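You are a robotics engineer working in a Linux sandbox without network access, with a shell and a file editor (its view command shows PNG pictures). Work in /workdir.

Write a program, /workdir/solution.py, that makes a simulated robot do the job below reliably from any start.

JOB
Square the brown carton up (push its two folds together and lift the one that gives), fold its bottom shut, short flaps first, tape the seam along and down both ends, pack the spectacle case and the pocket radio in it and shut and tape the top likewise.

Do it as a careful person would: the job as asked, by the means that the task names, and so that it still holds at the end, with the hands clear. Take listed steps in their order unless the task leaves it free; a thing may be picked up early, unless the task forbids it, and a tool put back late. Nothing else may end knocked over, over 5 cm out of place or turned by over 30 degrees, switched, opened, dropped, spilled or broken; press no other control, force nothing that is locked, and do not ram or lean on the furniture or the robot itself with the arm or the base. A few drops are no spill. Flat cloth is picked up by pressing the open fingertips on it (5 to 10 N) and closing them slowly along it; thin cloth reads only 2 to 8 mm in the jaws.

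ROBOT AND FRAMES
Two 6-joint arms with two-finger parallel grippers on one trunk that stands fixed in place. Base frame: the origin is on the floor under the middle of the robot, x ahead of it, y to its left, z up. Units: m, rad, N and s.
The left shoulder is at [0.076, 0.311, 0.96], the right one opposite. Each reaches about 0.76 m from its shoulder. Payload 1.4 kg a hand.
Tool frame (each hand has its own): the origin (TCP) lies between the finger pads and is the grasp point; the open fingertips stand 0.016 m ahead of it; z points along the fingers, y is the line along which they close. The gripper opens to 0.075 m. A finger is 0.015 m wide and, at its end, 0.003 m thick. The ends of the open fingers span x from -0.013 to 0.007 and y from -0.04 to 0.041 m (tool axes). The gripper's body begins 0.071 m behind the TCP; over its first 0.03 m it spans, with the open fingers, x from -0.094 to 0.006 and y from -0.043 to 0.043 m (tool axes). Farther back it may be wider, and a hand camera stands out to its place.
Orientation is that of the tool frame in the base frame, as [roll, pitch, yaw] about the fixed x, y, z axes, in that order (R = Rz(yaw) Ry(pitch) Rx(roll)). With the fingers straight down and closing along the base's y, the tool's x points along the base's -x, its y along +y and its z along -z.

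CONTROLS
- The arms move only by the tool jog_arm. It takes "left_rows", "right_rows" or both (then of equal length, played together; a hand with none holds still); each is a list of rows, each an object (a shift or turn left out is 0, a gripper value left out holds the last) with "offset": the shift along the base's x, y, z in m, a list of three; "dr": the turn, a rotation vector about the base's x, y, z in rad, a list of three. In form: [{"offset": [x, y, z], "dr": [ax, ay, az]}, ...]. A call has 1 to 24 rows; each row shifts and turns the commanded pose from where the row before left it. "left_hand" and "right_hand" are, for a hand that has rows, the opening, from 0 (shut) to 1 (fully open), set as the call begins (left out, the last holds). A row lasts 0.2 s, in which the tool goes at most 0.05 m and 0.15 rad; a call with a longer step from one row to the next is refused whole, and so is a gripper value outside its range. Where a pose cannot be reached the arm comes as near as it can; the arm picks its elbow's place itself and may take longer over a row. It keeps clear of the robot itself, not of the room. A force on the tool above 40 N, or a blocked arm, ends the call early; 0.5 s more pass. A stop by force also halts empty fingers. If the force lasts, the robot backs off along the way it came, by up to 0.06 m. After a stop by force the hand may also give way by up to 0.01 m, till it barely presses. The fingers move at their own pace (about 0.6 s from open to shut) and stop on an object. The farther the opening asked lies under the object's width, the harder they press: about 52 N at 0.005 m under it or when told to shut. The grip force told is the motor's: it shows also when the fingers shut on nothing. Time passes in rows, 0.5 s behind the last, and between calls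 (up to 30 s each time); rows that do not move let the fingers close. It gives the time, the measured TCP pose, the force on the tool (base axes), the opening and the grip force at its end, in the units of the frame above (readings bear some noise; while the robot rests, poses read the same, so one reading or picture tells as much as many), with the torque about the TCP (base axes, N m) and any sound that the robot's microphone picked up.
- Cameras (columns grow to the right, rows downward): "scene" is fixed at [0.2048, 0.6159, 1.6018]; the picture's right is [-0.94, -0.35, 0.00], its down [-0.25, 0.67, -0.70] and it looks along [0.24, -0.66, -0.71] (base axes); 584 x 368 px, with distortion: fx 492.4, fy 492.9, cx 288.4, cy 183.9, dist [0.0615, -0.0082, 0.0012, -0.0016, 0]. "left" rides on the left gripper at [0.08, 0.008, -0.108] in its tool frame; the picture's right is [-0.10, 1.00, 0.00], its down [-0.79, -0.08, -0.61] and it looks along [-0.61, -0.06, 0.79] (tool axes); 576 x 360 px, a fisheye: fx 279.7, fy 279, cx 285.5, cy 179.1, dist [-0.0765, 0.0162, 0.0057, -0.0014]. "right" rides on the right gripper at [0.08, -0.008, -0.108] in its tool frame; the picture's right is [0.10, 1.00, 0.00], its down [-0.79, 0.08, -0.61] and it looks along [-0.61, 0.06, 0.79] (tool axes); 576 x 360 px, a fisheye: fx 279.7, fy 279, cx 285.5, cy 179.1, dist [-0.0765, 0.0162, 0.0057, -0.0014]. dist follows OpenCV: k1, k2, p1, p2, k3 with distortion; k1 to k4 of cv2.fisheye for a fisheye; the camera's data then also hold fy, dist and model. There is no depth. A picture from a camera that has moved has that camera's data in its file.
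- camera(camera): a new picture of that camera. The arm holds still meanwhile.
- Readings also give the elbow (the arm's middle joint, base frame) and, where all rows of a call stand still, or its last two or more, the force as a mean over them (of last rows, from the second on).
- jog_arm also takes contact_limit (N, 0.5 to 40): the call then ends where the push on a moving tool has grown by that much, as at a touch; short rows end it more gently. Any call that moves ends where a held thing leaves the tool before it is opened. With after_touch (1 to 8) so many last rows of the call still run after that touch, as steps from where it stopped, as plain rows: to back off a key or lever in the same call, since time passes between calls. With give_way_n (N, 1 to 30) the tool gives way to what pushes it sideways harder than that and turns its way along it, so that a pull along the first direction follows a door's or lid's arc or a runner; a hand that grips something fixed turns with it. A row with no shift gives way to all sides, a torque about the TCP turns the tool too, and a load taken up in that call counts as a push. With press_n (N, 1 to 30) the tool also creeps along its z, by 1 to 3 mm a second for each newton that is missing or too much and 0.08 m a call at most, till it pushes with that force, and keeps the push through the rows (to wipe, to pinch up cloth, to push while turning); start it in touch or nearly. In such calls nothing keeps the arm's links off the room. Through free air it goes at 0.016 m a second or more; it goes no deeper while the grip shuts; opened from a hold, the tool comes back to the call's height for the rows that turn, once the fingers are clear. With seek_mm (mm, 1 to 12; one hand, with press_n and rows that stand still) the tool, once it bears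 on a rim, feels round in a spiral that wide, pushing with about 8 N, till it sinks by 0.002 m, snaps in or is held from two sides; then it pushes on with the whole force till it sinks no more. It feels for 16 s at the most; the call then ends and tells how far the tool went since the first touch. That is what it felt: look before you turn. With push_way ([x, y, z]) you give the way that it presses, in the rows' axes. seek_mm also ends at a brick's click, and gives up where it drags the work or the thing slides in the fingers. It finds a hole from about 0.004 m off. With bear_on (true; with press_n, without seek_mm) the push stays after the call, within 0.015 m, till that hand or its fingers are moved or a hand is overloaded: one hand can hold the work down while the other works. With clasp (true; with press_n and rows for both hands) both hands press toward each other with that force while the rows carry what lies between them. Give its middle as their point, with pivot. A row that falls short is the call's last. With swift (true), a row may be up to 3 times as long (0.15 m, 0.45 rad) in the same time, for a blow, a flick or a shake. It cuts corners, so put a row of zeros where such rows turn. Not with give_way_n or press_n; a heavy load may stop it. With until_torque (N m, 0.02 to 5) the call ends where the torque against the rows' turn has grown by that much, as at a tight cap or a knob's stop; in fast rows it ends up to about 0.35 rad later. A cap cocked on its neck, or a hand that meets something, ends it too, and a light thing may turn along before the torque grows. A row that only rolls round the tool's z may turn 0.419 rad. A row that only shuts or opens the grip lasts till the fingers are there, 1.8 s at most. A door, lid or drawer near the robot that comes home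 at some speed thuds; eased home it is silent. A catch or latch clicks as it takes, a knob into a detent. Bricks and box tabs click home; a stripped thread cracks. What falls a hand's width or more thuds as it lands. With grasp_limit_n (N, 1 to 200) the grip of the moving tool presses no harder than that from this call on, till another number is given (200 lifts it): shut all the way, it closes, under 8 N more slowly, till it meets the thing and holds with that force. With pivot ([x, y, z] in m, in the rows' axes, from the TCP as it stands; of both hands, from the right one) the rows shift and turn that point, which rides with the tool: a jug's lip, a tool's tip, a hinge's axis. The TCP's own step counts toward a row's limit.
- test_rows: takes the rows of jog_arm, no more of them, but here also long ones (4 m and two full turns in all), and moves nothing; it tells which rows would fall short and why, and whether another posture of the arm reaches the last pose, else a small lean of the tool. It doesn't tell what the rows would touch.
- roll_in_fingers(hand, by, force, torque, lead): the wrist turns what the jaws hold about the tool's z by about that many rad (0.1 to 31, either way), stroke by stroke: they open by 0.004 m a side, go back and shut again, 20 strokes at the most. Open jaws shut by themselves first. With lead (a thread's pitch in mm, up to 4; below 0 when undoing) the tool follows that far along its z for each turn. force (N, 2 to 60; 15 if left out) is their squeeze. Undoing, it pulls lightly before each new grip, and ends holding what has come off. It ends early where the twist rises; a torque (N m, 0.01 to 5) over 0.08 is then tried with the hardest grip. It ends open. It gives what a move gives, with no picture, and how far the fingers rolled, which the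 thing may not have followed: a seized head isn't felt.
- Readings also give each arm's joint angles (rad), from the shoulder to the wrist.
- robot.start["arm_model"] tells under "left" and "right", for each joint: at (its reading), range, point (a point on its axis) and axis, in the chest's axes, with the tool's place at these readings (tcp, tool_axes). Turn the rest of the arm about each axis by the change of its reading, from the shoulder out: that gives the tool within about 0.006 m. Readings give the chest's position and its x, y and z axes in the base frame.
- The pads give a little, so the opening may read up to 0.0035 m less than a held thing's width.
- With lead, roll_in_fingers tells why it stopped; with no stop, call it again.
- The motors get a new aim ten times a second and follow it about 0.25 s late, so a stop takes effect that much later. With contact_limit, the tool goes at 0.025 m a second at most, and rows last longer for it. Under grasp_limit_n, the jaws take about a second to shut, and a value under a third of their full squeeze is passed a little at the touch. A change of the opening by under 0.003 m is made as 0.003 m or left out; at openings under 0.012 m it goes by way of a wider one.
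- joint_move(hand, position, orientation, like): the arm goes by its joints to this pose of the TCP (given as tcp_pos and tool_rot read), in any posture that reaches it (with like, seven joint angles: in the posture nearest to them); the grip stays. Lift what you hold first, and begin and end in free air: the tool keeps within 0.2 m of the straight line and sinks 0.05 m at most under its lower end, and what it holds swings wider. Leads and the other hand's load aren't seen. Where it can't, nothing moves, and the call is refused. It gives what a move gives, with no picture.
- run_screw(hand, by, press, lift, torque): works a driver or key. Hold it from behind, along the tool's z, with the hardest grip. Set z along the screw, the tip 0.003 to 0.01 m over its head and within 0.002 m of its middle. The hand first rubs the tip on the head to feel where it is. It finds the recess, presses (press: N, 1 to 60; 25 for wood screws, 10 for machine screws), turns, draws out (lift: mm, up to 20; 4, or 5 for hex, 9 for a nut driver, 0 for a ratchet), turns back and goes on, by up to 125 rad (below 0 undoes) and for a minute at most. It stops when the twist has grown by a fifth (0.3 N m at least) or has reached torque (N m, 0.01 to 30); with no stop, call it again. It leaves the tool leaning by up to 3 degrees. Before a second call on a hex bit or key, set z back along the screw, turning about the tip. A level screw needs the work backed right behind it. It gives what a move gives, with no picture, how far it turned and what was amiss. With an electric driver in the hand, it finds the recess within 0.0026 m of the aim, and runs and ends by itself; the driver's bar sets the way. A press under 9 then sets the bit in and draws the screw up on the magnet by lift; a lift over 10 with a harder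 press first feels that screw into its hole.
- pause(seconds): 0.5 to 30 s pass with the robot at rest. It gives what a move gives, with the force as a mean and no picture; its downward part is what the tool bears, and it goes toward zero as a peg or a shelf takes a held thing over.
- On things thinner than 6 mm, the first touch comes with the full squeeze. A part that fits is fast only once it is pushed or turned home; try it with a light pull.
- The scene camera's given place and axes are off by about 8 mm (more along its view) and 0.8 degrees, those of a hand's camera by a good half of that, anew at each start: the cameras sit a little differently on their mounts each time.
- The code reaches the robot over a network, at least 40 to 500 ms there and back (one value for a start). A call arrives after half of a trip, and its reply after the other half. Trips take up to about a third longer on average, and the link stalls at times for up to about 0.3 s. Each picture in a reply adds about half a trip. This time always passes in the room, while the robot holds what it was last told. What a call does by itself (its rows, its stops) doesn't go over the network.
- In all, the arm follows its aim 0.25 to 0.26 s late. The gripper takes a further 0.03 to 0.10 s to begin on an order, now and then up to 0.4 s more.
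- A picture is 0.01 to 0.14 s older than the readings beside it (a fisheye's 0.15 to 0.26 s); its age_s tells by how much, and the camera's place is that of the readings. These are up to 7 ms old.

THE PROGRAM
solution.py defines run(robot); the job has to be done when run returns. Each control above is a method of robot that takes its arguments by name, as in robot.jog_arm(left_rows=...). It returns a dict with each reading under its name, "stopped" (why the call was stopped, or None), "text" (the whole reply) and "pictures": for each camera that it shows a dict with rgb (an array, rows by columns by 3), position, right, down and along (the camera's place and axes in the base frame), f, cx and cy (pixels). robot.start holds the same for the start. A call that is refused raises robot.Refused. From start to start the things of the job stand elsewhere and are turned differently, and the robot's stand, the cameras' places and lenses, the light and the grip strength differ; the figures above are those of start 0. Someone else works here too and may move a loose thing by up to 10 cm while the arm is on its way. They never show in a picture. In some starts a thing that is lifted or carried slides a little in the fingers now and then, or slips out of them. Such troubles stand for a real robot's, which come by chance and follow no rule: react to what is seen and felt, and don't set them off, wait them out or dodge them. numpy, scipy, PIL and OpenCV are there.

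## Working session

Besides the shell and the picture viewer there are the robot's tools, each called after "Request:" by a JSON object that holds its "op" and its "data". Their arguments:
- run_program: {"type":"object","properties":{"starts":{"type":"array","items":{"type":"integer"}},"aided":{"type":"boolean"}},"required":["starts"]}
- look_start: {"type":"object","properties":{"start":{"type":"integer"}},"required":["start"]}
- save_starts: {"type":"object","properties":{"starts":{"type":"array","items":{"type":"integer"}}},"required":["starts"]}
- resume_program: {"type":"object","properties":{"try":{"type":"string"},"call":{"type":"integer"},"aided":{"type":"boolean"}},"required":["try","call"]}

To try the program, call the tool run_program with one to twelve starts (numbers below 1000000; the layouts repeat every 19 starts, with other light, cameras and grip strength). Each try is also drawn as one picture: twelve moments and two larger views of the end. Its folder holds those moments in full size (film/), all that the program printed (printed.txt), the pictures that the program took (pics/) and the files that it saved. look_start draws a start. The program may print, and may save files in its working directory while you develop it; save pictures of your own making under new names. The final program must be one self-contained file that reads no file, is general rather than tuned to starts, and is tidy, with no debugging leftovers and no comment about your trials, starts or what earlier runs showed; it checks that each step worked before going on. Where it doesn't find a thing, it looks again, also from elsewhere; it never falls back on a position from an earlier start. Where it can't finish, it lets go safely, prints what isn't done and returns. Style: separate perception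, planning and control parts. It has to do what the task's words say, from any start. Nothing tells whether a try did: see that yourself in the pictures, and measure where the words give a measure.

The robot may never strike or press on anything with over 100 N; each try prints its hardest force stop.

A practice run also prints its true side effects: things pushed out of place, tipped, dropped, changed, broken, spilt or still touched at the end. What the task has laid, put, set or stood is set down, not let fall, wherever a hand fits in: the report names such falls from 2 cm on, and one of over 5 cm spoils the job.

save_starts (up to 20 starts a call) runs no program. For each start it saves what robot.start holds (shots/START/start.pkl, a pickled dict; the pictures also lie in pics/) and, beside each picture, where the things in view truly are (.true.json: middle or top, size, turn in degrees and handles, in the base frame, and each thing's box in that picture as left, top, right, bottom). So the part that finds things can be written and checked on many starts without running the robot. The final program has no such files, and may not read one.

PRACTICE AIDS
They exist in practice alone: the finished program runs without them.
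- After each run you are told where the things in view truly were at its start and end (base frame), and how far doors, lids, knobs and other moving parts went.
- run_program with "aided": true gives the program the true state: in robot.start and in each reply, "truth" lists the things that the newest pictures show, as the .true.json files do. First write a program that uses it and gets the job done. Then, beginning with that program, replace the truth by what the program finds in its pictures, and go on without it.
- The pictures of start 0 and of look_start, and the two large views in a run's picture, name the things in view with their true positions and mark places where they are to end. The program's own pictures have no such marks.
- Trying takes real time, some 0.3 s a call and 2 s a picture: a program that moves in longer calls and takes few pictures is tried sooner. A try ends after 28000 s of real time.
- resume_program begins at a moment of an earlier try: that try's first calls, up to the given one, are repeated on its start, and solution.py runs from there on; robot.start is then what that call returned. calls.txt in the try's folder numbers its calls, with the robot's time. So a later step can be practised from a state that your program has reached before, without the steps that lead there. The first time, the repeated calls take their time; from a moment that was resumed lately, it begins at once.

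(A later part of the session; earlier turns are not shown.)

```bash
cd /workdir/dev/src; cat 6_control.py
```

```text
# ======================================================================================================================
# Control
# ======================================================================================================================
class Arms:
    """Drives the soft arms. Their commands lead the aims by what the wanted force, the load and friction take."""
    MOST_BIAS, MOST_LEAD = np.array([0.04, 0.04, 0.04, 0.1, 0.1, 0.1]), 0.115

    def __init__(self, robot, calibration):
        self.robot, self.calibration, self.reading = robot, calibration, robot.start
        self.command = {hand: read_pose(self.reading, hand) for hand in HANDS}
        self.aim = {hand: Aim(*self.pose(hand), at=ZERO) for hand in HANDS}
        self.bias = {hand: np.zeros(6) for hand in HANDS}
        self.load = {hand: None for hand in HANDS}
        self.sounds, self.adrift = '', set()

    def pose(self, hand):
        offsets, shift = self.calibration.offsets(hand)
        tcp, axes = ARMS[hand].pose(read_joints(self.reading, hand) + offsets)
        return tcp + shift, axes

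    def point(self, hand, at=TIP):
        tcp, axes = self.pose(hand)
        return tcp + axes @ at

    def joints(self, hand):
        return ARMS[hand].solve(*self.pose(hand))[0]

    def gap(self, hand):
        return self.reading[hand + '_finger_gap']

    def grips(self, hand, kind):
        """Whether the fingers are as far apart as such a thing is wide, or a little more if it sits askew."""
        return -0.006 < self.gap(hand) - kind.width < 0.2 * kind.width + 0.002

    def shape(self, hand, gap=0.0):
        """Spheres round the hand and what it carries, in the tool frame."""
        return self.load[hand].shape() if self.load[hand] else hand_spheres(max(gap, self.gap(hand)))

    def spheres(self, hand):
        return ARMS[hand].spheres(self.joints(hand), self.shape(hand))

    def held(self, hand):
        return self.load[hand].held(*self.pose(hand))

    def call(self, control, **arguments):
        try:
            reply = getattr(self.robot, control)(**arguments)
        except self.robot.Refused as refusal:
            raise Trouble(f'the robot refused a call: {refusal}') from None
        if 'left_tcp_pos' in reply:
            self.reading = reply
        self.sounds += str(reply.get('heard', ''))
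        return reply

    def wait(self, seconds):
        self.call('pause', seconds=seconds)

    def move(self, control, **arguments):
        """A call that moves the arms. If it falls short they sag off their commands, which are then only guessed."""
        reply = self.call(control, **arguments)
        if reply['stopped'] or any('out of reach' in key for key in reply):
            self.command, self.adrift = {hand: read_pose(self.reading, hand) for hand in HANDS}, set(HANDS)
            raise Trouble(reply['stopped'] or 'a pose was out of reach')

    def set_command(self, hand, command):
        """Sets a hand's command outright; the arm goes there by its joints."""
        self.move('joint_move', hand=hand, position=command[0].tolist(), like=self.reading[hand + '_joint angles'],
                  orientation=Rotation.from_matrix(command[1]).as_euler('xyz').tolist())
        self.command[hand] = command
        self.adrift.discard(hand)

    def anchor(self, hand):
        """Replaces a command that is only guessed by the one that holds the hand at its aim, if the robot will."""
        if hand in self.adrift:
            with suppress(Trouble):
                self.set_command(hand, self.lead(hand, self.aim[hand]))

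    def jog(self, rows, **options):
        """Plays rows for the hands. At their end a mere load can make an arm count as blocked; that is undone."""
        wanted = dict(self.command)
        for hand in rows:
            for row in rows[hand]:
                wanted[hand] = wanted[hand][0] + row['offset'], turned(np.array(row['dr'])) @ wanted[hand][1]
        try:
            self.move('jog_arm', **{hand + '_rows': rows[hand] for hand in rows}, **options)
        except Trouble as stop:
            sagging = [hand for hand in rows
                       if self.load[hand] and f'row {len(rows[hand])} ({hand} hand): the arm was blocked' in str(stop)]
            if not sagging:
                raise
            self.set_command(sagging[0], wanted[sagging[0]])
            self.follow({OTHER[sagging[0]]: [wanted[OTHER[sagging[0]]]]}, 0.01)
        self.command = wanted

    def follow(self, paths, step, **options):
        """Takes the commands of the hands through their lists of poses, in rows of at most `step`."""
        rows = {hand: [] for hand in paths}
        last = {hand: self.command[hand] for hand in paths}
        for poses in zip(*paths.values()):
            moves = [(to[0] - at[0], turn_between(at[1], to[1])) for at, to in zip(last.values(), poses)]
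            count = int(max(max(norm(shift) / step, norm(turn) / 0.145) for shift, turn in moves)) + 1
            for hand, (shift, turn) in zip(paths, moves):
                rows[hand] += [{'offset': (shift / count).tolist(), 'dr': (turn / count).tolist()}] * count
            last = dict(zip(paths, poses))
        for first in range(0, max(map(len, rows.values())), 24):
            self.jog({hand: rows[hand][first:first + 24] for hand in rows}, **options)

    def lead(self, hand, aim):
        """The command that brings the tool to an aim."""
        arm, load = ARMS[hand], self.load[hand]
        offsets, shift = self.calibration.offsets(hand)
        q = arm.solve(*aim.moved(-shift).pose())[0]
        ahead = self.bias[hand] - offsets + arm.lead(q, aim.at, aim.bearable(hand, self.MOST_LEAD).force)
        if load:
            ahead = ahead + arm.lead(q, load.in_tool(load.kind.MASS_CENTRE), load.kind.WEIGHT * UP)
        return arm.pose(np.clip(q + ahead, arm.LOW + 0.01, arm.HIGH - 0.01))

    def send(self, aims, step=0.02, **options):
        """Moves each hand through its list of aims. Gives how far each is off its last aim."""
        self.aim.update({hand: path[-1] for hand, path in aims.items()})
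        self.follow({hand: [self.lead(hand, aim) for aim in path] for hand, path in aims.items()}, step, **options)
        return {hand: self.point(hand, path[-1].at) - path[-1].point for hand, path in aims.items()}

    def learn(self, hand, excused=ZERO):
        """Takes most of the hand's error into its commands, but for the part that is due to what it touches."""
        wanted = ARMS[hand].solve(*self.aim[hand].moved(excused).pose())[0]
        self.bias[hand] = np.clip(self.bias[hand] + 0.7 * (wanted - self.joints(hand)), -self.MOST_BIAS, self.MOST_BIAS)

    def sweep(self, aims_at, values, step=0.02):
        """Moves the hands through the aims that a function gives them for each of the values."""
        stations = [aims_at(value) for value in values]
        return self.send({hand: [aims[hand] for aims in stations] for hand in stations[0]}, step)

    def track(self, aims_at, values, step=0.02, feel=ZERO):
        """Sweeps and learns; in the direction `feel` the hands' places are left to what they touch."""
        errors = self.sweep(aims_at, values, step)
        for hand, error in errors.items():
            self.learn(hand, feel * (error @ feel))
        return errors

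    def reach(self, aims, step=0.02, within=0.003):
        """Goes straight to one aim for each hand, in free air, and trims."""
        for _ in range(3):
            errors = self.track(lambda _: aims, range(2), step)
            if max(norm(error) for error in errors.values()) < within:
                break

    def grip(self, hand, gap, rows=5, **options):
        self.follow({hand: [self.command[hand]] * rows}, 0.01, **{hand + '_hand': gap / OPEN}, **options)

    def travel(self, hand, aim, boxes, gap=None):
        """Goes to an aim round the boxes and the other arm, slowly where they are near. The fingers go to `gap`."""
        self.anchor(hand)
        arm, here, shape, other = ARMS[hand], self.joints(hand), self.shape(hand, gap or 0.0), self.spheres(OTHER[hand])
        goal, margin = arm.solve(*aim.pose())
        way = route(arm, here, goal, shape, boxes, other)
        if margin < 0 or way is None:
            raise Trouble(f'the {hand} hand finds no way to {aim.point.round(2)}')
        joints = np.vstack([np.linspace(first, last, 150) for first, last in zip([here, *way], way)])
        tcp, axes = arm.pose(joints)
        moves = np.maximum(norm(np.diff(tcp, axis=0)), 0.3 * norm(turn_between(axes[:-1], axes[1:])))
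        free = room(arm.spheres(joints[1:], shape), boxes, other).min(-1)
        rows = np.cumsum(moves / np.clip(0.55 * free, 0.014, 0.037))
        path = [Aim(tcp[k], axes[k], at=ZERO) for k in np.searchsorted(rows, np.arange(1, rows[-1]))]
        self.bias[hand] = np.zeros(6)
        self.send({hand: path + [aim]}, 0.048, **({} if gap is None else {hand + '_hand': gap / OPEN}))


class Roller:
    """Runs the tape gun's roller over a carton by feel. `felt` is how far the carton has proved to be off its place."""

    def __init__(self, arms, seam):
        self.arms, self.seam, self.felt, self.error = arms, seam, ZERO, ZERO

    def roll(self, *stations, feel=ZERO, step=0.01, heed=0.008):
        """Rolls through the stations, feeling for the carton in the direction `feel`. Gives the sounds on the way."""
        def aims_at(station):
            aim = self.seam.rolling(*station)
            return {'right': aim.moved(self.felt, aim.force)}

        self.arms.sounds = ''
        self.error = self.arms.track(aims_at, stations * (2 if len(stations) == 1 else 1), step, feel)['right']
        self.felt = np.clip(self.felt + feel * np.clip(self.error @ feel, -heed, heed), -0.025, 0.025)
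        note('roll', stations[-1], self.error @ self.seam.carton.axes, self.felt @ self.seam.carton.axes, np.degrees(turn_between(self.seam.rolling(*stations[-1]).axes, self.arms.pose('right')[1]) @ self.seam.carton.axes).round(), (self.arms.reading['right_force'] @ self.seam.carton.axes).round(), self.arms.sounds)
        if norm(self.error) > 0.045:
            raise Trouble('the roller has left its way')
        return self.arms.sounds

    def roll_each(self, stations, **options):
        return ''.join(self.roll(station, **options) for station in stations)


class Eyes:
    """Takes the pictures and keeps the world up to date with them."""

    def __init__(self, arms, world):
        self.arms, self.world, self.calibration, self.tints = arms, world, arms.calibration, {}

    def view(self, name, picture, reading):
        joints = {hand: read_joints(reading, hand) for hand in HANDS}
        shapes = {hand: hand_spheres(reading[hand + '_finger_gap']) for hand in HANDS}
        robot = np.vstack([ARMS[hand].spheres(joints[hand], shapes[hand]) for hand in HANDS])
        view = View(name, picture, joints.get(name), robot, self.tints.get(name))
        self.tints[name] = view.tint
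        return self.calibration.correct(view)

    def shoot(self, names=HANDS + ('scene',)):
        self.arms.wait(0.5)
        return [self.view(name, self.arms.call('camera', camera=name)['pictures'][name], self.arms.reading)
                for name in names]

    def first_views(self):
        """New views and those from the start; the open fingers in them tell where the hands' cameras sit."""
        start = self.arms.robot.start
        views = self.shoot()
        views += [self.view(name, picture, start) for name, picture in start['pictures'].items()]
        for hand in HANDS:
            self.calibration.mount[hand] = mount_shift(hand, [view for view in views if view.name == hand])
        return [self.calibration.correct(view) for view in views]

    def survey(self, views):
        """Looks for all things anywhere on the table. Tells whether those of the job were found."""
        things = [search(views, Carton(0.48, -0.2, -90, corner=2), (0.2, 0.35, 90))[0],
                  search(views, Gun(0.48, -0.45, 0), (0.2, 0.45, 180))[0]]
        for view in views:
            if view.name in HANDS:
                align(view, things)
        sightings = self.calibration.fit(views, things, [], (14, 10, 7, 5, 3, 3))
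        self.calibration.learn(sightings[0])
        things = [sighting.thing for sighting in sightings]
        views = [self.calibration.correct(view) for view in views]
        radio = search(views, Radio(0.48, 0.15, 0), (0.2, 0.3, 90))[0]
        things += [radio, search(views, Case(radio.x, radio.y, radio.yaw), (0.2, 0.2, 90))[0]]
        sightings = self.calibration.fit(views, things, [])
        self.calibration.learn(sightings[0])
        carton, gun, radio, case = (sighting.thing for sighting in sightings)
        tray = search(views, Tray(*(radio.place + case.place)[:2] / 2, case.yaw), (0.06, 0.06, 30))[0]
        leaflet = search(views, Leaflet(0.7, -0.15, -90), (0.18, 0.3, 40))[0]
        carton = carton.at(carton.place, wrap(carton.yaw + 90, 180) - 90)
        for thing in (carton, gun.at(gun.place, wrap(gun.yaw)), radio, case, tray, leaflet):
            self.world.put(thing)
        self.world.front = table_edge(views, np.array([0.05, -0.5, 0]), heading(0), 0.6 * heading(90))[0]
        corner = np.array([self.world.front + 0.02, tray.y + 0.62, 0])
        self.world.left = table_edge(views, corner, heading(-90), 0.15 * heading(0))[1]
        note('survey', [s.agreement for s in sightings], self.world.things, self.world.front, self.world.left)
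        return all(sighting.agreement > 0.42 for sighting in sightings)

    def sighting(self, views, guess, screens, spread=None):
        """Fits a thing to the views, after a search within a spread if one is given.

        Brown things behind a standing carton can draw its flaps away, so it is fitted once more, closely.
        """
        views = [self.calibration.correct(view) for view in views]
        guess = search(views, guess, spread, screens)[0] if spread else guess
        wide = self.calibration.fit(views, [guess], screens, (20, 14, 9, 6, 4, 3))[0]
        if not isinstance(guess, Carton) or guess.lying:
            return wide
        close = self.calibration.fit(views, [guess.at(wide.thing.place, wide.thing.yaw)], screens, (9, 6, 4, 3))[0]
        return close if close.agreement > wide.agreement - 0.03 else wide

    def locate(self, name, views, wary=False):
        """Fits a thing where it should be, else near there, in each state that it may be in. Tells if it was found.

        It takes more proof that the thing has another side up; in a wary look also that it is elsewhere.
        """
        def credit(sighting):
            return sighting.worth + 0.06 * (sighting.thing.axes[2] @ expected.axes[2] > 0.7)

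        expected, screens, found = self.world.things[name], self.world.surroundings(name), []
        screens += self.world.carton.parts() if name != Carton.name else []
        screens += [box for hand in HANDS if self.arms.load[hand] for box in self.arms.held(hand).parts()]
        states = (expected, *self.world.otherwise[name])
        for guesses, spread in ((states, None), (dict.fromkeys([*states, *expected.fallen()]), expected.roaming)):
            found += [self.sighting(views, guess, screens, spread) for guess in guesses]
            best = max(found, key=credit)
            note('locate', name, found[-len(guesses):])
            if best.worth > 0.78:
                break
        if best.worth < (0.72 if wary and best.thing.apart(expected) >= 0.02 else 0.55):
            return False
        self.calibration.learn(best)
        self.world.put(best.thing)
        return True

    def locate_load(self, hand, views):
        """Finds how a thing sits in the fingers. Tells whether it was seen."""
        reaches = (30, 20, 14, 9, 6, 4, 3)
        held, agreement, _, _ = self.calibration.fit(views, [self.arms.held(hand)], self.world.obstacles(), reaches)[0]
        tcp, axes = self.arms.pose(hand)
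        note('load', agreement, (tcp - held.centre) @ held.axes - self.arms.load[hand].point, np.degrees(turn_between(held.axes.T @ axes, self.arms.load[hand].axes)))
        if agreement > 0.5:
            self.arms.load[hand] = Grasp(held.kind, (tcp - held.centre) @ held.axes, held.axes.T @ axes)
        return agreement > 0.5
```

```bash
cd /workdir/dev/src; cat 8_job.py; grep -n "^class \|^def \|^    def " 7_skills.py 5_planning.py
```

```text
# ======================================================================================================================
# The job
# ======================================================================================================================
class Job(Worker):
    """The steps of the job, made of the skills. Each step goes on from the state that the things are found in."""
    TRIES = 5

    def __init__(self, robot):
        super().__init__(robot)
        self.gun_home, self.tray_home, self.prisings = None, None, 0

    def open_up(self):
        """Gets the flat carton's folds apart; each time with the fingertips held in another way."""
        for _ in range(3):
            target = squaring_place(self.world)
            if target.apart(self.world.carton) < 0.01:
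                break
            self.drag(target)
            self.check(Carton.name)
        self.prisings += 1
        self.prise(min(19 + self.prisings, 23), Squaring.PRISING_ATTITUDES[(self.prisings - 1) % 3])

    def square_up(self):
        for _ in range(6):
            corner = self.world.carton.corner
            if corner > 86:
                return
            if corner < 6.5:
                self.open_up()
            else:
                self.erect()
            self.check(Carton.name)
        raise Trouble('the carton does not stay square')

    def stand_up(self, place):
        if self.world.carton.lying:
            target = place(replace(self.world.carton, lying=False), self.world)
            self.move_carton(lambda carton, world: upending_place(carton, world, target))
            self.upend(target)
            if self.check(Carton.name).lying:
                raise Trouble('the carton does not stand')

    def move_carton(self, place, tolerance=0.02):
        """Slides the carton to the place that a plan gives for it, unless it is there."""
        target = place(self.world.carton, self.world)
        for within in (tolerance, 0.03, 0.03):
            if self.world.carton.apart(target) < within:
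                return
            self.empty_hands()
            self.clasp(lambda carton: sliding_for(carton, target, self.world.surroundings()))
            self.check(Carton.name)

    def fold_long_flaps(self):
        """Creases each long flap by itself, then folds both right down together so that they stay half shut."""
        for wall in (FAR, NEAR):
            if self.world.carton.flaps[wall] < 20:
                self.stand_by('right', self.world.carton)
                self.crease(wall)
        if min(self.check(Carton.name).flaps[NEAR:]) < 20:
            raise Trouble('a long flap springs back up')
        self.move_carton(taping_place)
        self.fold({'left': Stroke(FAR, -0.003, 90), 'right': Stroke(NEAR, 0.003, 90)})
        self.arms.wait(4)
        note('peek', 'held')
        self.let_go(*HANDS)
        self.world.put(self.world.carton.folded({NEAR: 50, FAR: 50}), self.world.carton.folded({NEAR: 30, FAR: 30}))
        if min(self.check(Carton.name).flaps[NEAR:]) < 42:
            raise Trouble('the long flaps do not stay folded')

    def fold_bottom(self):
        """Bends both short flaps in so far that they stay level, then folds the long ones over them."""
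        if max(self.world.carton.flaps[NEAR:]) < 20:
            self.move_carton(folding_place)
            self.fold(*({'left': Stroke(LEFT, side, 154), 'right': Stroke(RIGHT, side, 154)} for side in (-0.04, 0)))
            self.arms.wait(8)
            note('peek', 'held')
            self.let_go(*HANDS)
            self.world.put(self.world.carton.folded({LEFT: 90, RIGHT: 90}))
        self.fold_long_flaps()

    def fold_top(self):
        """As the bottom, but the right short flap meets the items: it is held down till a long flap lies over it."""
        if max(self.world.carton.flaps[NEAR:]) < 20:
            self.move_carton(folding_place)
            held_down = Stroke(RIGHT, -0.033, 106, hold=6)
            self.fold(*({'left': Stroke(LEFT, side, 157), 'right': held_down} for side in (-0.04, 0)))
            self.arms.wait(8)
            note('peek', 'held')
            self.let_go('left')
            self.world.put(self.world.carton.folded({LEFT: 92}))
            self.crease(FAR)
            self.let_go('right')
            self.world.put(self.world.carton.folded({RIGHT: 90}))
        self.fold_long_flaps()

    def park_gun(self):
        """Turns the tape gun on the table so that it can be taken for taping."""
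        def plan(gun, carrying):
            if self.gun_home is None:
                self.gun_home, self.world.reserved = gun, gun.hull()
            return parking_place(gun, carrying, self.world.carton, self.world)

        self.move_gun(plan)

    def return_gun(self):
        if self.gun_home:
            self.move_gun(lambda gun, carrying: resting_place(self.gun_home, carrying, self.world), self.gun_home)

    def seal(self):
        """Tapes the upper seam and looks that it holds."""
        if not self.tape_laid:
            self.move_carton(lambda carton, world: taping_place(carton, world, 0.3), 0.01)
            if not self.arms.load['right']:
                self.take('right', TAPING, 0.1)
            self.tape()
        self.empty_hands()
        taped, self.tape_laid = self.is_taped(), False
        if not taped:
            raise Trouble('the seam is not seen to be taped')

    def turn_over(self):
        if not self.world.carton.lying:
            self.move_carton(tipping_place)
            self.clasp(Tipping)
            if not self.check(Carton.name).lying:
                raise Trouble('the carton does not lie on its side')

    def move_tray(self, target):
        for within in (0.001, 0.025, 0.025):
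            if self.world.things[Tray.name].apart(target) < within:
                return
            self.slide_tray(target)
            self.check(Tray.name)
        raise Trouble('the tray does not get to its place')

    def make_room(self):
        """Slides the tray aside if it is in the way of the work."""
        tray, target = self.world.things[Tray.name], tray_place(self.world)
        if target is not tray:
            self.tray_home = self.tray_home or tray
            self.move_tray(target)
            for item in self.world.items:
                self.check(item.name)

    def return_tray(self):
        if self.tray_home:
            self.world.reserved = self.tray_home.hull()
            self.move_carton(clear_place)
            self.stand_by('right', self.world.carton)
            self.move_tray(self.tray_home)

    def berth(self, name):
        """Sees to it that an item lies in the carton where it should. Gives it."""
        for drawings_left in (2, 1, 0):
            item = self.inspect(name)
            if not self.world.carton.holds(item):
                raise Trouble(f'the {name} is not in the carton')
            if is_berthed(item, self.world.carton) or not drawings_left:
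                return item
            self.draw_to_berth(item)

    def pack(self, name):
        """Stands an item in the carton, from wherever it is found."""
        if name in self.world.things and self.world.otherwise[name]:
            self.check(name)
        if name in self.world.things and not self.world.carton.holds(self.world.things[name]):
            self.move_carton(lambda carton, world: packing_place(carton, world, 0.4))
            self.stand_by('right', self.world.carton)
            self.packing = packing_for(self.world.things[name], self.world.carton, self.world.surroundings(name))
            self.take('left', self.packing.grasp, 0.08)
        if self.arms.load['left']:
            self.stand_in_carton()
        item = self.berth(name)
        if name in self.slipped:
            self.stand_anew(item)
            self.berth(name)
        del self.world.things[name]

    def empty_hands(self):
        for hand in HANDS:
            if self.arms.load[hand]:
                self.lay_back(hand)

    def clear_hands(self):
        """Takes the hands back to where they began."""
        self.go({hand: Aim(*read_pose(self.arms.robot.start, hand), at=ZERO) for hand in HANDS}, OPEN)

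    def steps(self):
        return [('finding the things', self.survey),
                ('making room', self.make_room),
                ('squaring the carton up', self.square_up),
                ('standing it bottom up', lambda: self.stand_up(folding_place)),
                ('folding the bottom shut', self.fold_bottom),
                ('laying the tape gun ready', self.park_gun),
                ('taping the bottom', self.seal),
                ('turning the carton over', self.turn_over),
                ('standing it on its bottom', lambda: self.stand_up(packing_place)),
                ('packing the spectacle case', lambda: self.pack(Case.name)),
                ('packing the pocket radio', lambda: self.pack(Radio.name)),
                ('folding the top shut', self.fold_top),
                ('taping the top', self.seal),
                ('putting the tape gun back', self.return_gun),
                ('putting the tray back', self.return_tray),
                ('taking the hands clear', self.clear_hands)]

    def persist(self, step):
        """Does a step; where it goes wrong, frees the hands, looks again and tries anew. Tells whether it got done."""
        for attempt in range(self.TRIES):
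            try:
                if attempt:
                    self.recover()
                    if Carton.name in self.world.things:
                        self.check(Carton.name)
                step()
                return True
            except Trouble as trouble:
                note('TROUBLE', trouble)
                print(f'Trouble: {trouble}.')
        return False

    def give_up(self):
        """Lets go safely and leaves the tape gun and the tray where they belong."""
        for step in (self.recover, self.empty_hands, self.return_gun, self.return_tray, self.clear_hands):
            self.persist(step)


def run(robot):
    job = Job(robot)
    steps = job.steps()
    for number, (name, step) in enumerate(steps):
        note('STEP', name)
        if not job.persist(step):
            job.give_up()
            print('Not done: ' + '; '.join(name for name, _ in steps[number:]) + '.')
            return
    print('The carton is packed and taped.')
7_skills.py:4:class Worker:
7_skills.py:7:    def __init__(self, robot):
7_skills.py:13:    def go(self, aims, gap=None, boxes=None):
7_skills.py:22:    def survey(self):
7_skills.py:36:    def lookout(self, hand, thing, offset, boxes=()):
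7_skills.py:42:    def stand_by(self, hand, carton):
7_skills.py:47:    def free_hands(self):
7_skills.py:50:    def inspect(self, name):
7_skills.py:69:    def check(self, name):
7_skills.py:73:    def approach(self, name, plan, gap):
7_skills.py:92:    def recover(self):
7_skills.py:116:    def drag(self, target):
7_skills.py:144:    def prise(self, push, attitude):
7_skills.py:177:    def erect(self):
7_skills.py:208:    def feel_pinch(self, what):
7_skills.py:212:    def upend(self, target):
7_skills.py:238:    def clasp(self, clasping_for):
7_skills.py:270:    def fold(self, *choices):
7_skills.py:302:    def crease(self, wall):
7_skills.py:327:    def let_go(self, *hands):
7_skills.py:332:    def pick_up(self, hand, grasp, thing, skewed):
7_skills.py:352:    def take(self, hand, grasp, rise):
7_skills.py:364:    def lay(self, hand, thing, grasp):
7_skills.py:374:    def lay_back(self, hand):
7_skills.py:381:    def move_gun(self, plan, *places):
7_skills.py:399:    def slide_tray(self, target):
7_skills.py:421:    def stand_in_carton(self):
7_skills.py:430:    def set_down(self, over, within, there):
7_skills.py:437:    def stand_anew(self, item):
7_skills.py:451:    def draw_to_berth(self, item):
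7_skills.py:464:    def sight_gun(self):
7_skills.py:476:    def press_shut(self):
7_skills.py:491:    def stick_tape(self, roller):
7_skills.py:504:    def start_tape(self, roller):
7_skills.py:517:    def run_tape(self, roller):
7_skills.py:532:    def end_tape(self, roller):
7_skills.py:544:    def cut_tape(self, roller):
7_skills.py:555:    def tape(self):
7_skills.py:570:    def is_taped(self):
5_planning.py:5:class Aim:
5_planning.py:12:    def pose(self):
5_planning.py:15:    def moved(self, shift, force=ZERO):
5_planning.py:18:    def bearable(self, hand, most):
5_planning.py:26:def poses_of(aims):
5_planning.py:30:def room(spheres, boxes, other=None):
5_planning.py:39:def route(arm, start, goal, shape, boxes, other):
5_planning.py:45:    def far(a, b):
5_planning.py:48:    def free(q):
5_planning.py:53:    def clear(q):
5_planning.py:57:    def joined(a, b):
5_planning.py:81:def way_out(hand, tcp, axes, shape, boxes, other):
5_planning.py:85:    def score(ways):
5_planning.py:93:def viewpoint(hand, target, wanted, boxes, other):
5_planning.py:97:    def poses(p):
5_planning.py:103:    def score(p):
5_planning.py:113:def ease(hand, tcp, axes, scenes, shape, other=None):
5_planning.py:122:def overall(eases):
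5_planning.py:130:def purchase(axes, ways):
5_planning.py:136:def attitude(hand, points, shares, scenes, other=None, tilt=90, ways=None, spin=ZERO):
5_planning.py:144:    def rate(axes):
5_planning.py:149:    def varied(seed, p, shares):
5_planning.py:166:def footing(carton, world):
5_planning.py:174:def best_place(thing, rate, start, spread, content=0.0):
5_planning.py:181:class Squaring:
5_planning.py:189:    def __init__(self, carton, prising_attitude=PRISING_ATTITUDES[0]):
5_planning.py:200:    def half_span(corner):
5_planning.py:203:    def right_fold(self, corner):
5_planning.py:206:    def raised(self, corner):
5_planning.py:211:    def nudge(self, point, side, swing, tilt, lean, force):
5_planning.py:218:    def backing(self, corner, off=0.0, up=0.0, force=ZERO):
5_planning.py:222:    def prising(self, corner, off=0.0, up=0.002, force=ZERO):
5_planning.py:228:    def ramping(self, corner, off=0.0, up=0.0, force=ZERO):
5_planning.py:236:    def postures(self, hand):
5_planning.py:243:    def ease(self, boxes):
5_planning.py:253:def squaring_place(world):
5_planning.py:258:    def rate(there):
5_planning.py:267:def pinching(centre, axes, wall, angle, slant, side, reach):
5_planning.py:279:class Upending:
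5_planning.py:286:    def __init__(self, carton, target, pinch=None):
5_planning.py:289:    def pose(self, share):
5_planning.py:298:    def tool_pose(self, share, back, pinch):
5_planning.py:309:    def aim(self, share, back=0.0, force=ZERO):
5_planning.py:312:    def astride(self, back):
5_planning.py:315:    def ease(self, pinches, boxes, count=None):
5_planning.py:323:    def choose_pinch(self, boxes):
5_planning.py:330:def upending_place(carton, world, target):
5_planning.py:332:    def rate(there):
5_planning.py:340:class Clasping:
5_planning.py:348:    def along(self, share):
5_planning.py:351:    def spot(self, hand, share, half):
5_planning.py:354:    def attitudes(self, boxes):
5_planning.py:366:class Sliding(Clasping):
5_planning.py:372:    def apart(self):
5_planning.py:376:    def force(self):
5_planning.py:380:    def spin(self):
5_planning.py:384:    def stops(self):
5_planning.py:387:    def way(self, share):
5_planning.py:393:def sliding_for(carton, target, boxes):
5_planning.py:402:class Tipping(Clasping):
5_planning.py:410:    def spin(self):
5_planning.py:414:    def outcome(self):
5_planning.py:417:    def way(self, share):
5_planning.py:426:class Creasing:
5_planning.py:430:    def __init__(self, carton, wall, slant=None):
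5_planning.py:433:    def tool_pose(self, angle, back, slant):
5_planning.py:437:    def aim(self, angle, back=0.0, force=ZERO):
5_planning.py:440:    def choose_slant(self, boxes, other):
5_planning.py:451:class Grasp:
5_planning.py:460:    def opening(self):
5_planning.py:463:    def in_tool(self, points):
5_planning.py:466:    def shape(self):
5_planning.py:472:    def held(self, tcp, axes):
5_planning.py:476:    def on(self, thing, up=0.0, force=ZERO):
5_planning.py:480:    def before(self, thing, back=BACK):
5_planning.py:485:    def stations(self, thing):
5_planning.py:489:    def skewed(self, hand, thing, boxes):
5_planning.py:513:def taking_ease(hand, grasps, thing, boxes):
5_planning.py:519:class Seam:
5_planning.py:532:    def __init__(self, carton, grasp=TAPING):
5_planning.py:537:    def rolling(self, along, up, dip, push=0.0, lift=0.0):
5_planning.py:542:    def pressing(self, up=0.0, force=ZERO):
5_planning.py:546:    def swept(self, stations):
5_planning.py:551:    def ease(self, boxes):
5_planning.py:558:    def steadying_ease(self, boxes):
5_planning.py:571:    def holds(self, holds):
5_planning.py:576:    def steadying(self, boxes):
5_planning.py:585:class Stroke(namedtuple('Stroke', 'wall side angle hold', defaults=[0])):
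5_planning.py:591:    def angle_at(self, carton, bend):
5_planning.py:594:    def touch(self, carton, bend, off=0.0):
5_planning.py:601:    def holds(self, carton, bend):
5_planning.py:604:    def force(self, carton, bend):
5_planning.py:612:def full_bend(carton, strokes):
5_planning.py:616:def folding_attitude(hand, carton, strokes, boxes, other=None):
5_planning.py:633:def easiest_strokes(carton, choices, boxes, others):
5_planning.py:647:def folding_place(carton, world):
5_planning.py:649:    def rate(there):
5_planning.py:656:def taping_place(carton, world, content=0.0):
5_planning.py:660:    def rate(there):
5_planning.py:669:def tipping_place(carton, world):
5_planning.py:671:    def rate(there):
5_planning.py:679:def clear_place(carton, world):
5_planning.py:681:    def rate(there):
5_planning.py:687:def carrying_for(guns, world):
5_planning.py:693:def parking_place(gun, carrying, work, world):
5_planning.py:697:    def rate(there):
5_planning.py:708:def resting_place(home, carrying, world):
5_planning.py:712:    def rate(there):
5_planning.py:721:class Packing:
5_planning.py:730:    def __init__(self, kind, turn=0, tilt=41):
5_planning.py:736:    def way(self, carton):
5_planning.py:744:    def retaking(self, item, carton):
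5_planning.py:751:    def ease(self, stations, boxes):
5_planning.py:759:def packing_for(item, carton, boxes):
5_planning.py:761:    def rate(packing):
5_planning.py:769:def is_berthed(item, carton):
5_planning.py:777:def drawing_for(item, carton, boxes):
5_planning.py:789:def nominal_packing(world):
5_planning.py:793:def packing_place(carton, world, content=0.0):
5_planning.py:800:    def rate(there):
5_planning.py:809:def pinch_for(trays, world):
5_planning.py:819:def tray_place(world):
5_planning.py:825:    def clearance(there):
5_planning.py:828:    def rate(there):
```

```bash
cd /workdir; cat dev/off.py; cat dev/go.sh; cat dev/hook.py; cat dev/ed.py; cat dev/at.py; cat dev/h_at.py; ls runs/122_start1012/pics | tail -50; tail -60 runs/122_start1012/calls.txt | cut -c1-160
```

```text
# offline: all src + hook helpers
import sys,glob,pickle,json,time
OFFLINE=1
for f in sorted(glob.glob('/workdir/dev/src/*.py'))+['/workdir/dev/note.py','/workdir/dev/hook.py']: exec(compile(open(f).read(),f,'exec'))
def looks(r): return pickle.load(open(glob.glob(f'/workdir/runs/{r}*/looks.pkl')[0],'rb'))
def state(r,c): return thaw(pickle.load(open(glob.glob(f'/workdir/runs/{r}*/state_{c}.pkl')[0],'rb')))
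from PIL import Image
def views_of(r, look):
    """rebuild the View objects of a logged look"""
    d = glob.glob(f'/workdir/runs/{r}*/')[0]; files = sorted(glob.glob(d + 'pics/*.png'), key=lambda f: int(os.path.basename(f).split('_')[0]))
    calls = [l.split() for l in open(d + 'calls.txt') if l.strip().endswith('camera')]; calls = [int(c[0]) for c in calls]
    files = [f for f in files if int(os.path.basename(f).split('_')[0]) > 0]
    of = dict(zip(calls[::-1], files[::-1])); cal = thaw(look['cal']); out = []
    for raw in look['views']:
        f = of[raw['call']] if raw['call'] else d + 'pics/000_%s.png' % raw['name']
        assert raw['name'] in f, (f, raw['name'], raw['call'])
        pic = dict(raw['lens'], rgb=np.array(Image.open(f).convert('RGB'))); J = {h: read_joints(raw['reading'], h) for h in HANDS}
        v = View(raw['name'], pic, J.get(raw['name']), np.vstack([ARMS[h].spheres(J[h], raw['shapes'][h]) for h in HANDS]), raw['tint']); v.raw = raw; v.file = f
        out.append(cal.correct(v))
    return out, cal
def cal_pose(cal, reading, hand):
    o, s = cal.offsets(hand); t, a = ARMS[hand].pose(read_joints(reading, hand) + o); return t + s, a
def draw(view, things, scale=2, screens=(), reach=4):
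    I = cv2.resize(view.lens['rgb'][..., ::-1], None, fx=scale, fy=scale, interpolation=cv2.INTER_CUBIC)
    for th, col in zip(things, ((255, 255, 0), (255, 0, 255), (0, 255, 255))):
        B = th.parts(); m = edge_marks(B)
        for p in view.project(mark_points(B, *m[:2])):
            if abs(p).max() < 2000: cv2.circle(I, tuple(np.round(scale * (p + .5) - .5).astype(int)), 0, col)
    if things and reach:
        for p in match_outline(view, things[0], edge_marks(core_of(things[0])), list(screens), reach).pixels: cv2.circle(I, tuple(np.round(scale * (p + .5) - .5).astype(int)), 1, (0, 255, 0))
    return I
#!/bin/bash
# go.sh [-s 'stop step'] [-r runs/NNN_startS/state_C.pkl] [extra hook files]: dev build
cd /workdir; : > /tmp/opt.py
while getopts "s:r:" o; do case $o in
 s) echo "STOP = '$OPTARG'" >> /tmp/opt.py;;
 r) python -c "import base64,zlib;print('RESUME =',repr(base64.b64encode(zlib.compress(open('$OPTARG','rb').read()))))" >> /tmp/opt.py;;
esac; done; shift $((OPTIND-1))
cat dev/src/*.py dev/note.py dev/hook.py /tmp/opt.py "$@" > solution.py; python -m py_compile solution.py


# ---- dev hook: truth log, saved state
import pickle, base64, zlib, traceback, sys, time, dataclasses, os
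CALL = [0]; NO = [0]; TRUTH = {}; SHOTS = []; LOG = []; STOP = None; RESUME = None; JOB = [None]
def freeze(v):
    if isinstance(v, type): return ('@t', v.__name__)
    if isinstance(v, Packing): return ('@p', v.kind.__name__, PACKINGS[v.kind].index(v))
    if dataclasses.is_dataclass(v): return ('@d', type(v).__name__, {f.name: freeze(getattr(v, f.name)) for f in dataclasses.fields(v)})
    if isinstance(v, (World, Calibration)): return ('@o', type(v).__name__, freeze(vars(v)))
    if isinstance(v, (Stroke, Box)): return ('@s', tuple(v), type(v).__name__)
    if isinstance(v, dict): return {k: freeze(x) for k, x in v.items()}
    if isinstance(v, (list, tuple)): return type(v)(freeze(x) for x in v)
    return v.copy() if isinstance(v, np.ndarray) else v
def thaw(v):
    if isinstance(v, tuple) and v and isinstance(v[0], str):
        if v[0] == '@t': return globals()[v[1]]
        if v[0] == '@p': return PACKINGS[globals()[v[1]]][v[2]]
        if v[0] == '@s': return globals()[v[2]](*v[1])
        if v[0] == '@d':
            K = globals()[v[1]]; return K(**{k: thaw(x) for k, x in v[2].items() if k in {f.name for f in dataclasses.fields(K)}})
        if v[0] == '@o':
            o = globals()[v[1]](); vars(o).update(thaw(v[2])); return o
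    if isinstance(v, dict): return {k: thaw(x) for k, x in v.items()}
    if isinstance(v, (list, tuple)): return type(v)(thaw(x) for x in v)
    return v
def true_carton(T):
    W = {n.split()[2]: t for n, t in T.items() if n.endswith('wall')}; C = {k: np.array(t['centre']) for k, t in W.items()}
    f = T.get('brown carton'); o = {}
    if f: C['front'] = np.array(f['centre']); o['yaw'] = f['yaw']; o['tilt'] = f['tilt']
    for k in ('left', 'right', 'back'):
        if k in W: o['corner'] = W[k]['now'] if k != 'back' else 180 - W[k]['now']; break
    for a, b in (('front', 'back'), ('left', 'right')):
        if a in C and b in C: o['c'] = (C[a] + C[b]) / 2
    if 'c' not in o and f and f['tilt'] < 3 and 'corner' in o: o['c'] = C['front'] + 0.075 * cos(o['corner']) * heading(f['yaw'])
    if 'left' in C and 'right' in C: o['yaw'] = bearing(C['right'] - C['left']); o['roll'] = np.degrees(np.arcsin(unit(C['right'] - C['left'])[2]))
    o['flaps'] = ' '.join(m[0] + ':' + '/'.join('%.0f' % T[n]['now'] if n in T else '-' for n in ('brown carton %s %s flap' % (w, m) for w in ('left', 'right', 'front', 'back'))) for m in ('bottom', 'top'))
    return o
def true_other(T, name):
    n = {'tape gun': 'red tape gun', 'tray': 'lost property tray'}.get(name, name)
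    if n not in T: return None
    t = T[n]; c = np.array(t['centre'])
    if name == 'tape gun': c = c + yawed(t['yaw']) @ [-0.075, -0.018, 0]
    return dict(c=c, yaw=t['yaw'] + 90 * (name in ('spectacle case', 'tray')), tilt=t['tilt'])
def versus(thing, T):
    o = true_carton(T) if thing.name == 'carton' else true_other(T, thing.name)
    if not o or not T: return ''
    s = 'ERR'
    if 'c' in o: s += ' %.0f %.0f' % tuple(1000 * (thing.place - o['c'])[:2]) + ' z%.3f' % o['c'][2]
    if 'yaw' in o: s += ' y%.1f' % wrap(thing.yaw - o['yaw'], 180)
    if 'tilt' in o: s += ' t%d' % o['tilt']
    if 'corner' in o: s += ' c=%.0f' % o['corner']
    return s + ' ' + o.get('flaps', '')
_call, _view, _locate, _shoot, _survey = Arms.call, Eyes.view, Eyes.locate, Eyes.shoot, Eyes.survey
def call_(self, control, **a):
    CALL[0] += 1; r = _call(self, control, **a)
    if control == 'camera': TRUTH.update({t['name']: t for t in r.get('truth', [])})
    if r.get('stopped') or any('out of reach' in k for k in r): both('  #%d STOP' % CALL[0], str(r.get('stopped'))[:150], [k[:5] + str(r[k])[:90] for k in r if 'out of reach' in k])
    if r.get('heard') and str(r['heard']).replace('rip', '').replace('snap', '').strip(', '): both('  #%d heard' % CALL[0], str(r['heard'])[:60])
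    return r
def view_(self, name, picture, reading):
    v = _view(self, name, picture, reading)
    v.raw = dict(name=name, call=CALL[0] if reading is not self.arms.robot.start else 0, lens={k: x for k, x in picture.items() if k != 'rgb'}, tint=v.tint,
                 reading={k: x for k, x in reading.items() if k not in ('pictures', 'text', 'truth', 'arm_model')}, shapes={h: hand_spheres(reading[h + '_finger_gap']) for h in HANDS})
    return v
def shoot_(self, *a, **k):
    TRUTH.clear(); return _shoot(self, *a, **k)
def dump():
    pickle.dump(LOG, open('looks.pkl', 'wb'))
def locate_(self, name, views, *a, **k):
    LOG.append(dict(name=name, call=CALL[0], views=[v.raw for v in views], world=freeze(self.world), cal=freeze(self.calibration), truth=dict(TRUTH), args=freeze((a, k)),
                    by=[sys._getframe(i).f_code.co_name for i in (1, 2, 3)])); dump()
    SEEN.clear(); ok = _locate(self, name, views, *a, **k)
    NO[0] += not ok
    (both if not ok and NO[0] < 7 or 'look' not in QUIET else lambda *a: print(*a, file=DETAIL, flush=True))('  #%d look' % CALL[0], 'ok' if ok else 'NO', *SEEN, _fmt(self.world.things[name]), versus(self.world.things[name], TRUTH))
    return ok
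_load = Eyes.locate_load
def load_(self, hand, views):
    LOG.append(dict(name='load', call=CALL[0], views=[v.raw for v in views], world=freeze(self.world), cal=freeze(self.calibration), truth=dict(TRUTH), hand=hand, load=freeze(self.arms.load[hand]), by=[sys._getframe(i).f_code.co_name for i in (1, 2, 3)])); dump()
    return _load(self, hand, views)
Eyes.locate_load = load_
def survey_(self, views):
    ok = _survey(self, views); print('  #%d survey' % CALL[0], ok, *[n[:4] + ' ' + versus(t, TRUTH).split(' b:')[0] for n, t in self.world.things.items() if n != 'leaflet']); return ok
Arms.call, Eyes.view, Eyes.locate, Eyes.shoot, Eyes.survey = call_, view_, locate_, shoot_, survey_
def both(*a): print(*a); print(*a, file=DETAIL, flush=True)
TROUBLES = []; MOST = 3
SEEN = []; _note = note
def note(tag, *a):
    if tag == 'locate': SEEN.append(','.join('%.2f/%.1f' % (s.agreement, 1000 * s.doubt) for s in a[1]))
    elif tag == 'TROUBLE':
        both('#%d TROUBLE' % CALL[0], [f.name for f in traceback.extract_tb(a[0].__traceback__)[1:] if f.name not in ('<lambda>', 'follow', 'send', 'sweep', 'track')]); TROUBLES.append(1)
        if len(TROUBLES) >= MOST: raise KeyboardInterrupt
    elif tag in QUIET: print(tag, *map(_fmt, a), file=DETAIL, flush=True)
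    else: _note(tag, *a)
    if tag == 'STEP':
        j = JOB[0]; print('#%d t=%.0f' % (CALL[0], j.arms.reading['time']), a[0], file=DETAIL)
        pickle.dump(dict(call=CALL[0], step=a[0], job=freeze({k: v for k, v in vars(j).items() if k not in ('arms', 'eyes')}), tints=j.eyes.tints,
                         arms=freeze({k: v for k, v in vars(j.arms).items() if k not in ('robot', 'reading')})), open('state_%d.pkl' % CALL[0], 'wb'))
        print('#%d %s' % (CALL[0], a[0][:12]), end=' ')
        if STOP and a[0].startswith(STOP): raise KeyboardInterrupt
QUIET |= {'drag', 'rim', 'place', 'slide', 'upend', 'clasp', 'crease', 'fold', 'roll', 'attitude', 'survey', 'STEP', 'steadying', 'packing for', 'look', 'gap', 'pressing', 'strokes', 'upending', 'creasing', 'peek', 'squaring place', 'folding place', 'taping place', 'tipping place', 'parking place', 'packing place'}
DETAIL = open('detail.txt', 'w') if 'OFFLINE' not in globals() else open(os.devnull, 'w')
_init, _steps, _run = Job.__init__, Job.steps, run
def init_(self, robot):
    _init(self, robot); JOB[0] = self
    if RESUME:
        S = pickle.loads(zlib.decompress(base64.b64decode(RESUME))); CALL[0] = S['call']
        vars(self).update(thaw(S['job'])); vars(self.arms).update(thaw(S['arms'])); self.eyes = Eyes(self.arms, self.world); self.eyes.tints = S['tints']; self.first = S['step']
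        for n in self.world.things: self.world.otherwise.setdefault(n, ())
def steps_(self):
    L = _steps(self); first = vars(self).pop('first', None)
    return L[[s[0] for s in L].index(first):] if first else L
Job.__init__, Job.steps = init_, steps_
def run(robot):
    t = time.process_time()
    try: _run(robot)
    except KeyboardInterrupt: pass
    except Exception as e: print('#%d FAIL' % CALL[0], repr(e), [f.name + ':%d' % f.lineno for f in traceback.extract_tb(e.__traceback__)[2:]])
    print('end #%d t=%.0f cpu=%.0f' % (CALL[0], JOB[0].arms.reading['time'], time.process_time() - t))
_follow = Arms.follow
def follow_(self, paths, step, **o):
    try: return _follow(self, paths, step, **o)
    finally:
        for h, p in paths.items():
            d = norm(p[-1][0] - read_pose(self.reading, h)[0])
            if d > 0.07: print('  #%d lead' % CALL[0], h, '%.3f' % d, [f.name for f in traceback.extract_stack()[-6:-2]], np.round(self.bias[h], 2), file=DETAIL)
Arms.follow = follow_
import re,glob
def F(k): return glob.glob('/workdir/dev/src/%d_*.py'%k)[0]
def sub(k,a,b,n=1):
    f=F(k); s=open(f).read(); assert a in s,(f,a); open(f,'w').write(s.replace(a,b,n))
def put(k,head,text):
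    """replace the def/class starting with head (incl. indentation) by text"""
    f=F(k); L=open(f).read().split('\n'); i=[n for n,l in enumerate(L) if l.startswith(head)]; assert len(i)==1,(head,i); i=i[0]
    ind=len(head)-len(head.lstrip()); j=i+1
    while j<len(L) and (not L[j].strip() or len(L[j])-len(L[j].lstrip())>ind): j+=1
    while not L[j-1].strip(): j-=1
    new=text.strip('\n').split('\n') if text.strip() else []
    if not new:
        while j<len(L) and not L[j].strip(): j+=1
    open(f,'w').write('\n'.join(L[:i]+new+L[j:]))
def before(k,head,text):
    f=F(k); s=open(f).read(); assert s.count('\n'+head)==1,(head,s.count('\n'+head))
    open(f,'w').write(s.replace('\n'+head,'\n'+text.strip('\n')+('\n\n' if head.startswith(' ') else '\n\n\n')+head))
"""at.py RUN CALL STEP: writes /tmp/state_at.pkl, the state at the last look up to that call (hands relaxed on resuming)."""
import sys, pickle, glob, re
run, call, step = sys.argv[1], int(sys.argv[2]), sys.argv[3]
c = max(k for k in (int(re.findall(r'state_(\d+)', f)[0]) for f in glob.glob(f'runs/{run}/state_*.pkl')) if k <= call)
S = pickle.load(open(f'runs/{run}/state_{c}.pkl', 'rb'))
L = [l for l in pickle.load(open(f'runs/{run}/looks.pkl', 'rb')) if l['call'] <= call][-1]
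S['job']['world'], S['arms']['calibration'], S['call'], S['step'] = L['world'], L['cal'], call, step
pickle.dump(S, open('/tmp/state_at.pkl', 'wb')); print(c, L['call'], L['name'])
_init_at = Job.__init__
def init_at(self, robot):
    _init_at(self, robot)
    for hand in HANDS:
        self.arms.relax(hand); self.arms.bias[hand] = np.zeros(6); self.arms.aim[hand] = Aim(*self.arms.pose(hand), at=ZERO)
Job.__init__ = init_at
605_scene.json
605_scene.png
608_left.json
608_left.png
609_right.json
609_right.png
610_scene.json
610_scene.png
613_left.json
613_left.png
614_right.json
614_right.png
615_scene.json
615_scene.png
618_left.json
618_left.png
619_right.json
619_right.png
620_scene.json
620_scene.png
623_left.json
623_left.png
624_right.json
624_right.png
625_scene.json
625_scene.png
628_left.json
628_left.png
629_right.json
629_right.png
630_scene.json
630_scene.png
634_left.json
634_left.png
635_right.json
635_right.png
636_scene.json
636_scene.png
639_left.json
639_left.png
640_right.json
640_right.png
641_scene.json
641_scene.png
656_left.json
656_left.png
657_right.json
657_right.png
658_scene.json
658_scene.png
567 788.6 s camera
568 790.2 s pause
569 790.3 s camera
570 790.4 s camera
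571 790.5 s camera
572 794.2 s jog_arm
573 795.2 s pause
574 795.3 s camera
575 795.4 s camera
576 795.5 s camera
577 798.5 s jog_arm
578 799.6 s pause
579 799.6 s camera
580 799.8 s camera
581 799.9 s camera
582 802.8 s jog_arm
583 803.9 s pause
584 803.9 s camera
585 804.0 s camera
586 804.1 s camera
587 807.3 s jog_arm
588 808.3 s pause
589 808.4 s camera
590 808.5 s camera
591 808.5 s camera
592 810.4 s jog_arm
593 811.4 s pause
594 811.5 s camera
595 811.6 s camera
596 811.7 s camera
597 813.9 s pause
598 814.6 s jog_arm
599 815.7 s pause
600 815.8 s camera
601 815.9 s camera
602 816.0 s camera
603 818.5 s jog_arm
604 819.5 s pause
605 819.5 s camera
606 819.6 s camera
607 819.7 s camera
608 821.3 s jog_arm
609 822.3 s jog_arm
610 824.0 s jog_arm
611 826.4 s jog_arm
612 828.4 s jog_arm
613 829.1 s jog_arm
614 831.6 s jog_arm
615 832.8 s jog_arm
616 833.7 s jog_arm
617 835.9 s jog_arm
618 837.1 s jog_arm
619 839.9 s jog_arm
620 841.6 s jog_arm
621 842.7 s pause
622 842.7 s camera
623 842.8 s camera
624 842.9 s camera
625 847.7 s jog_arm
626 853.0 s jog_arm
```

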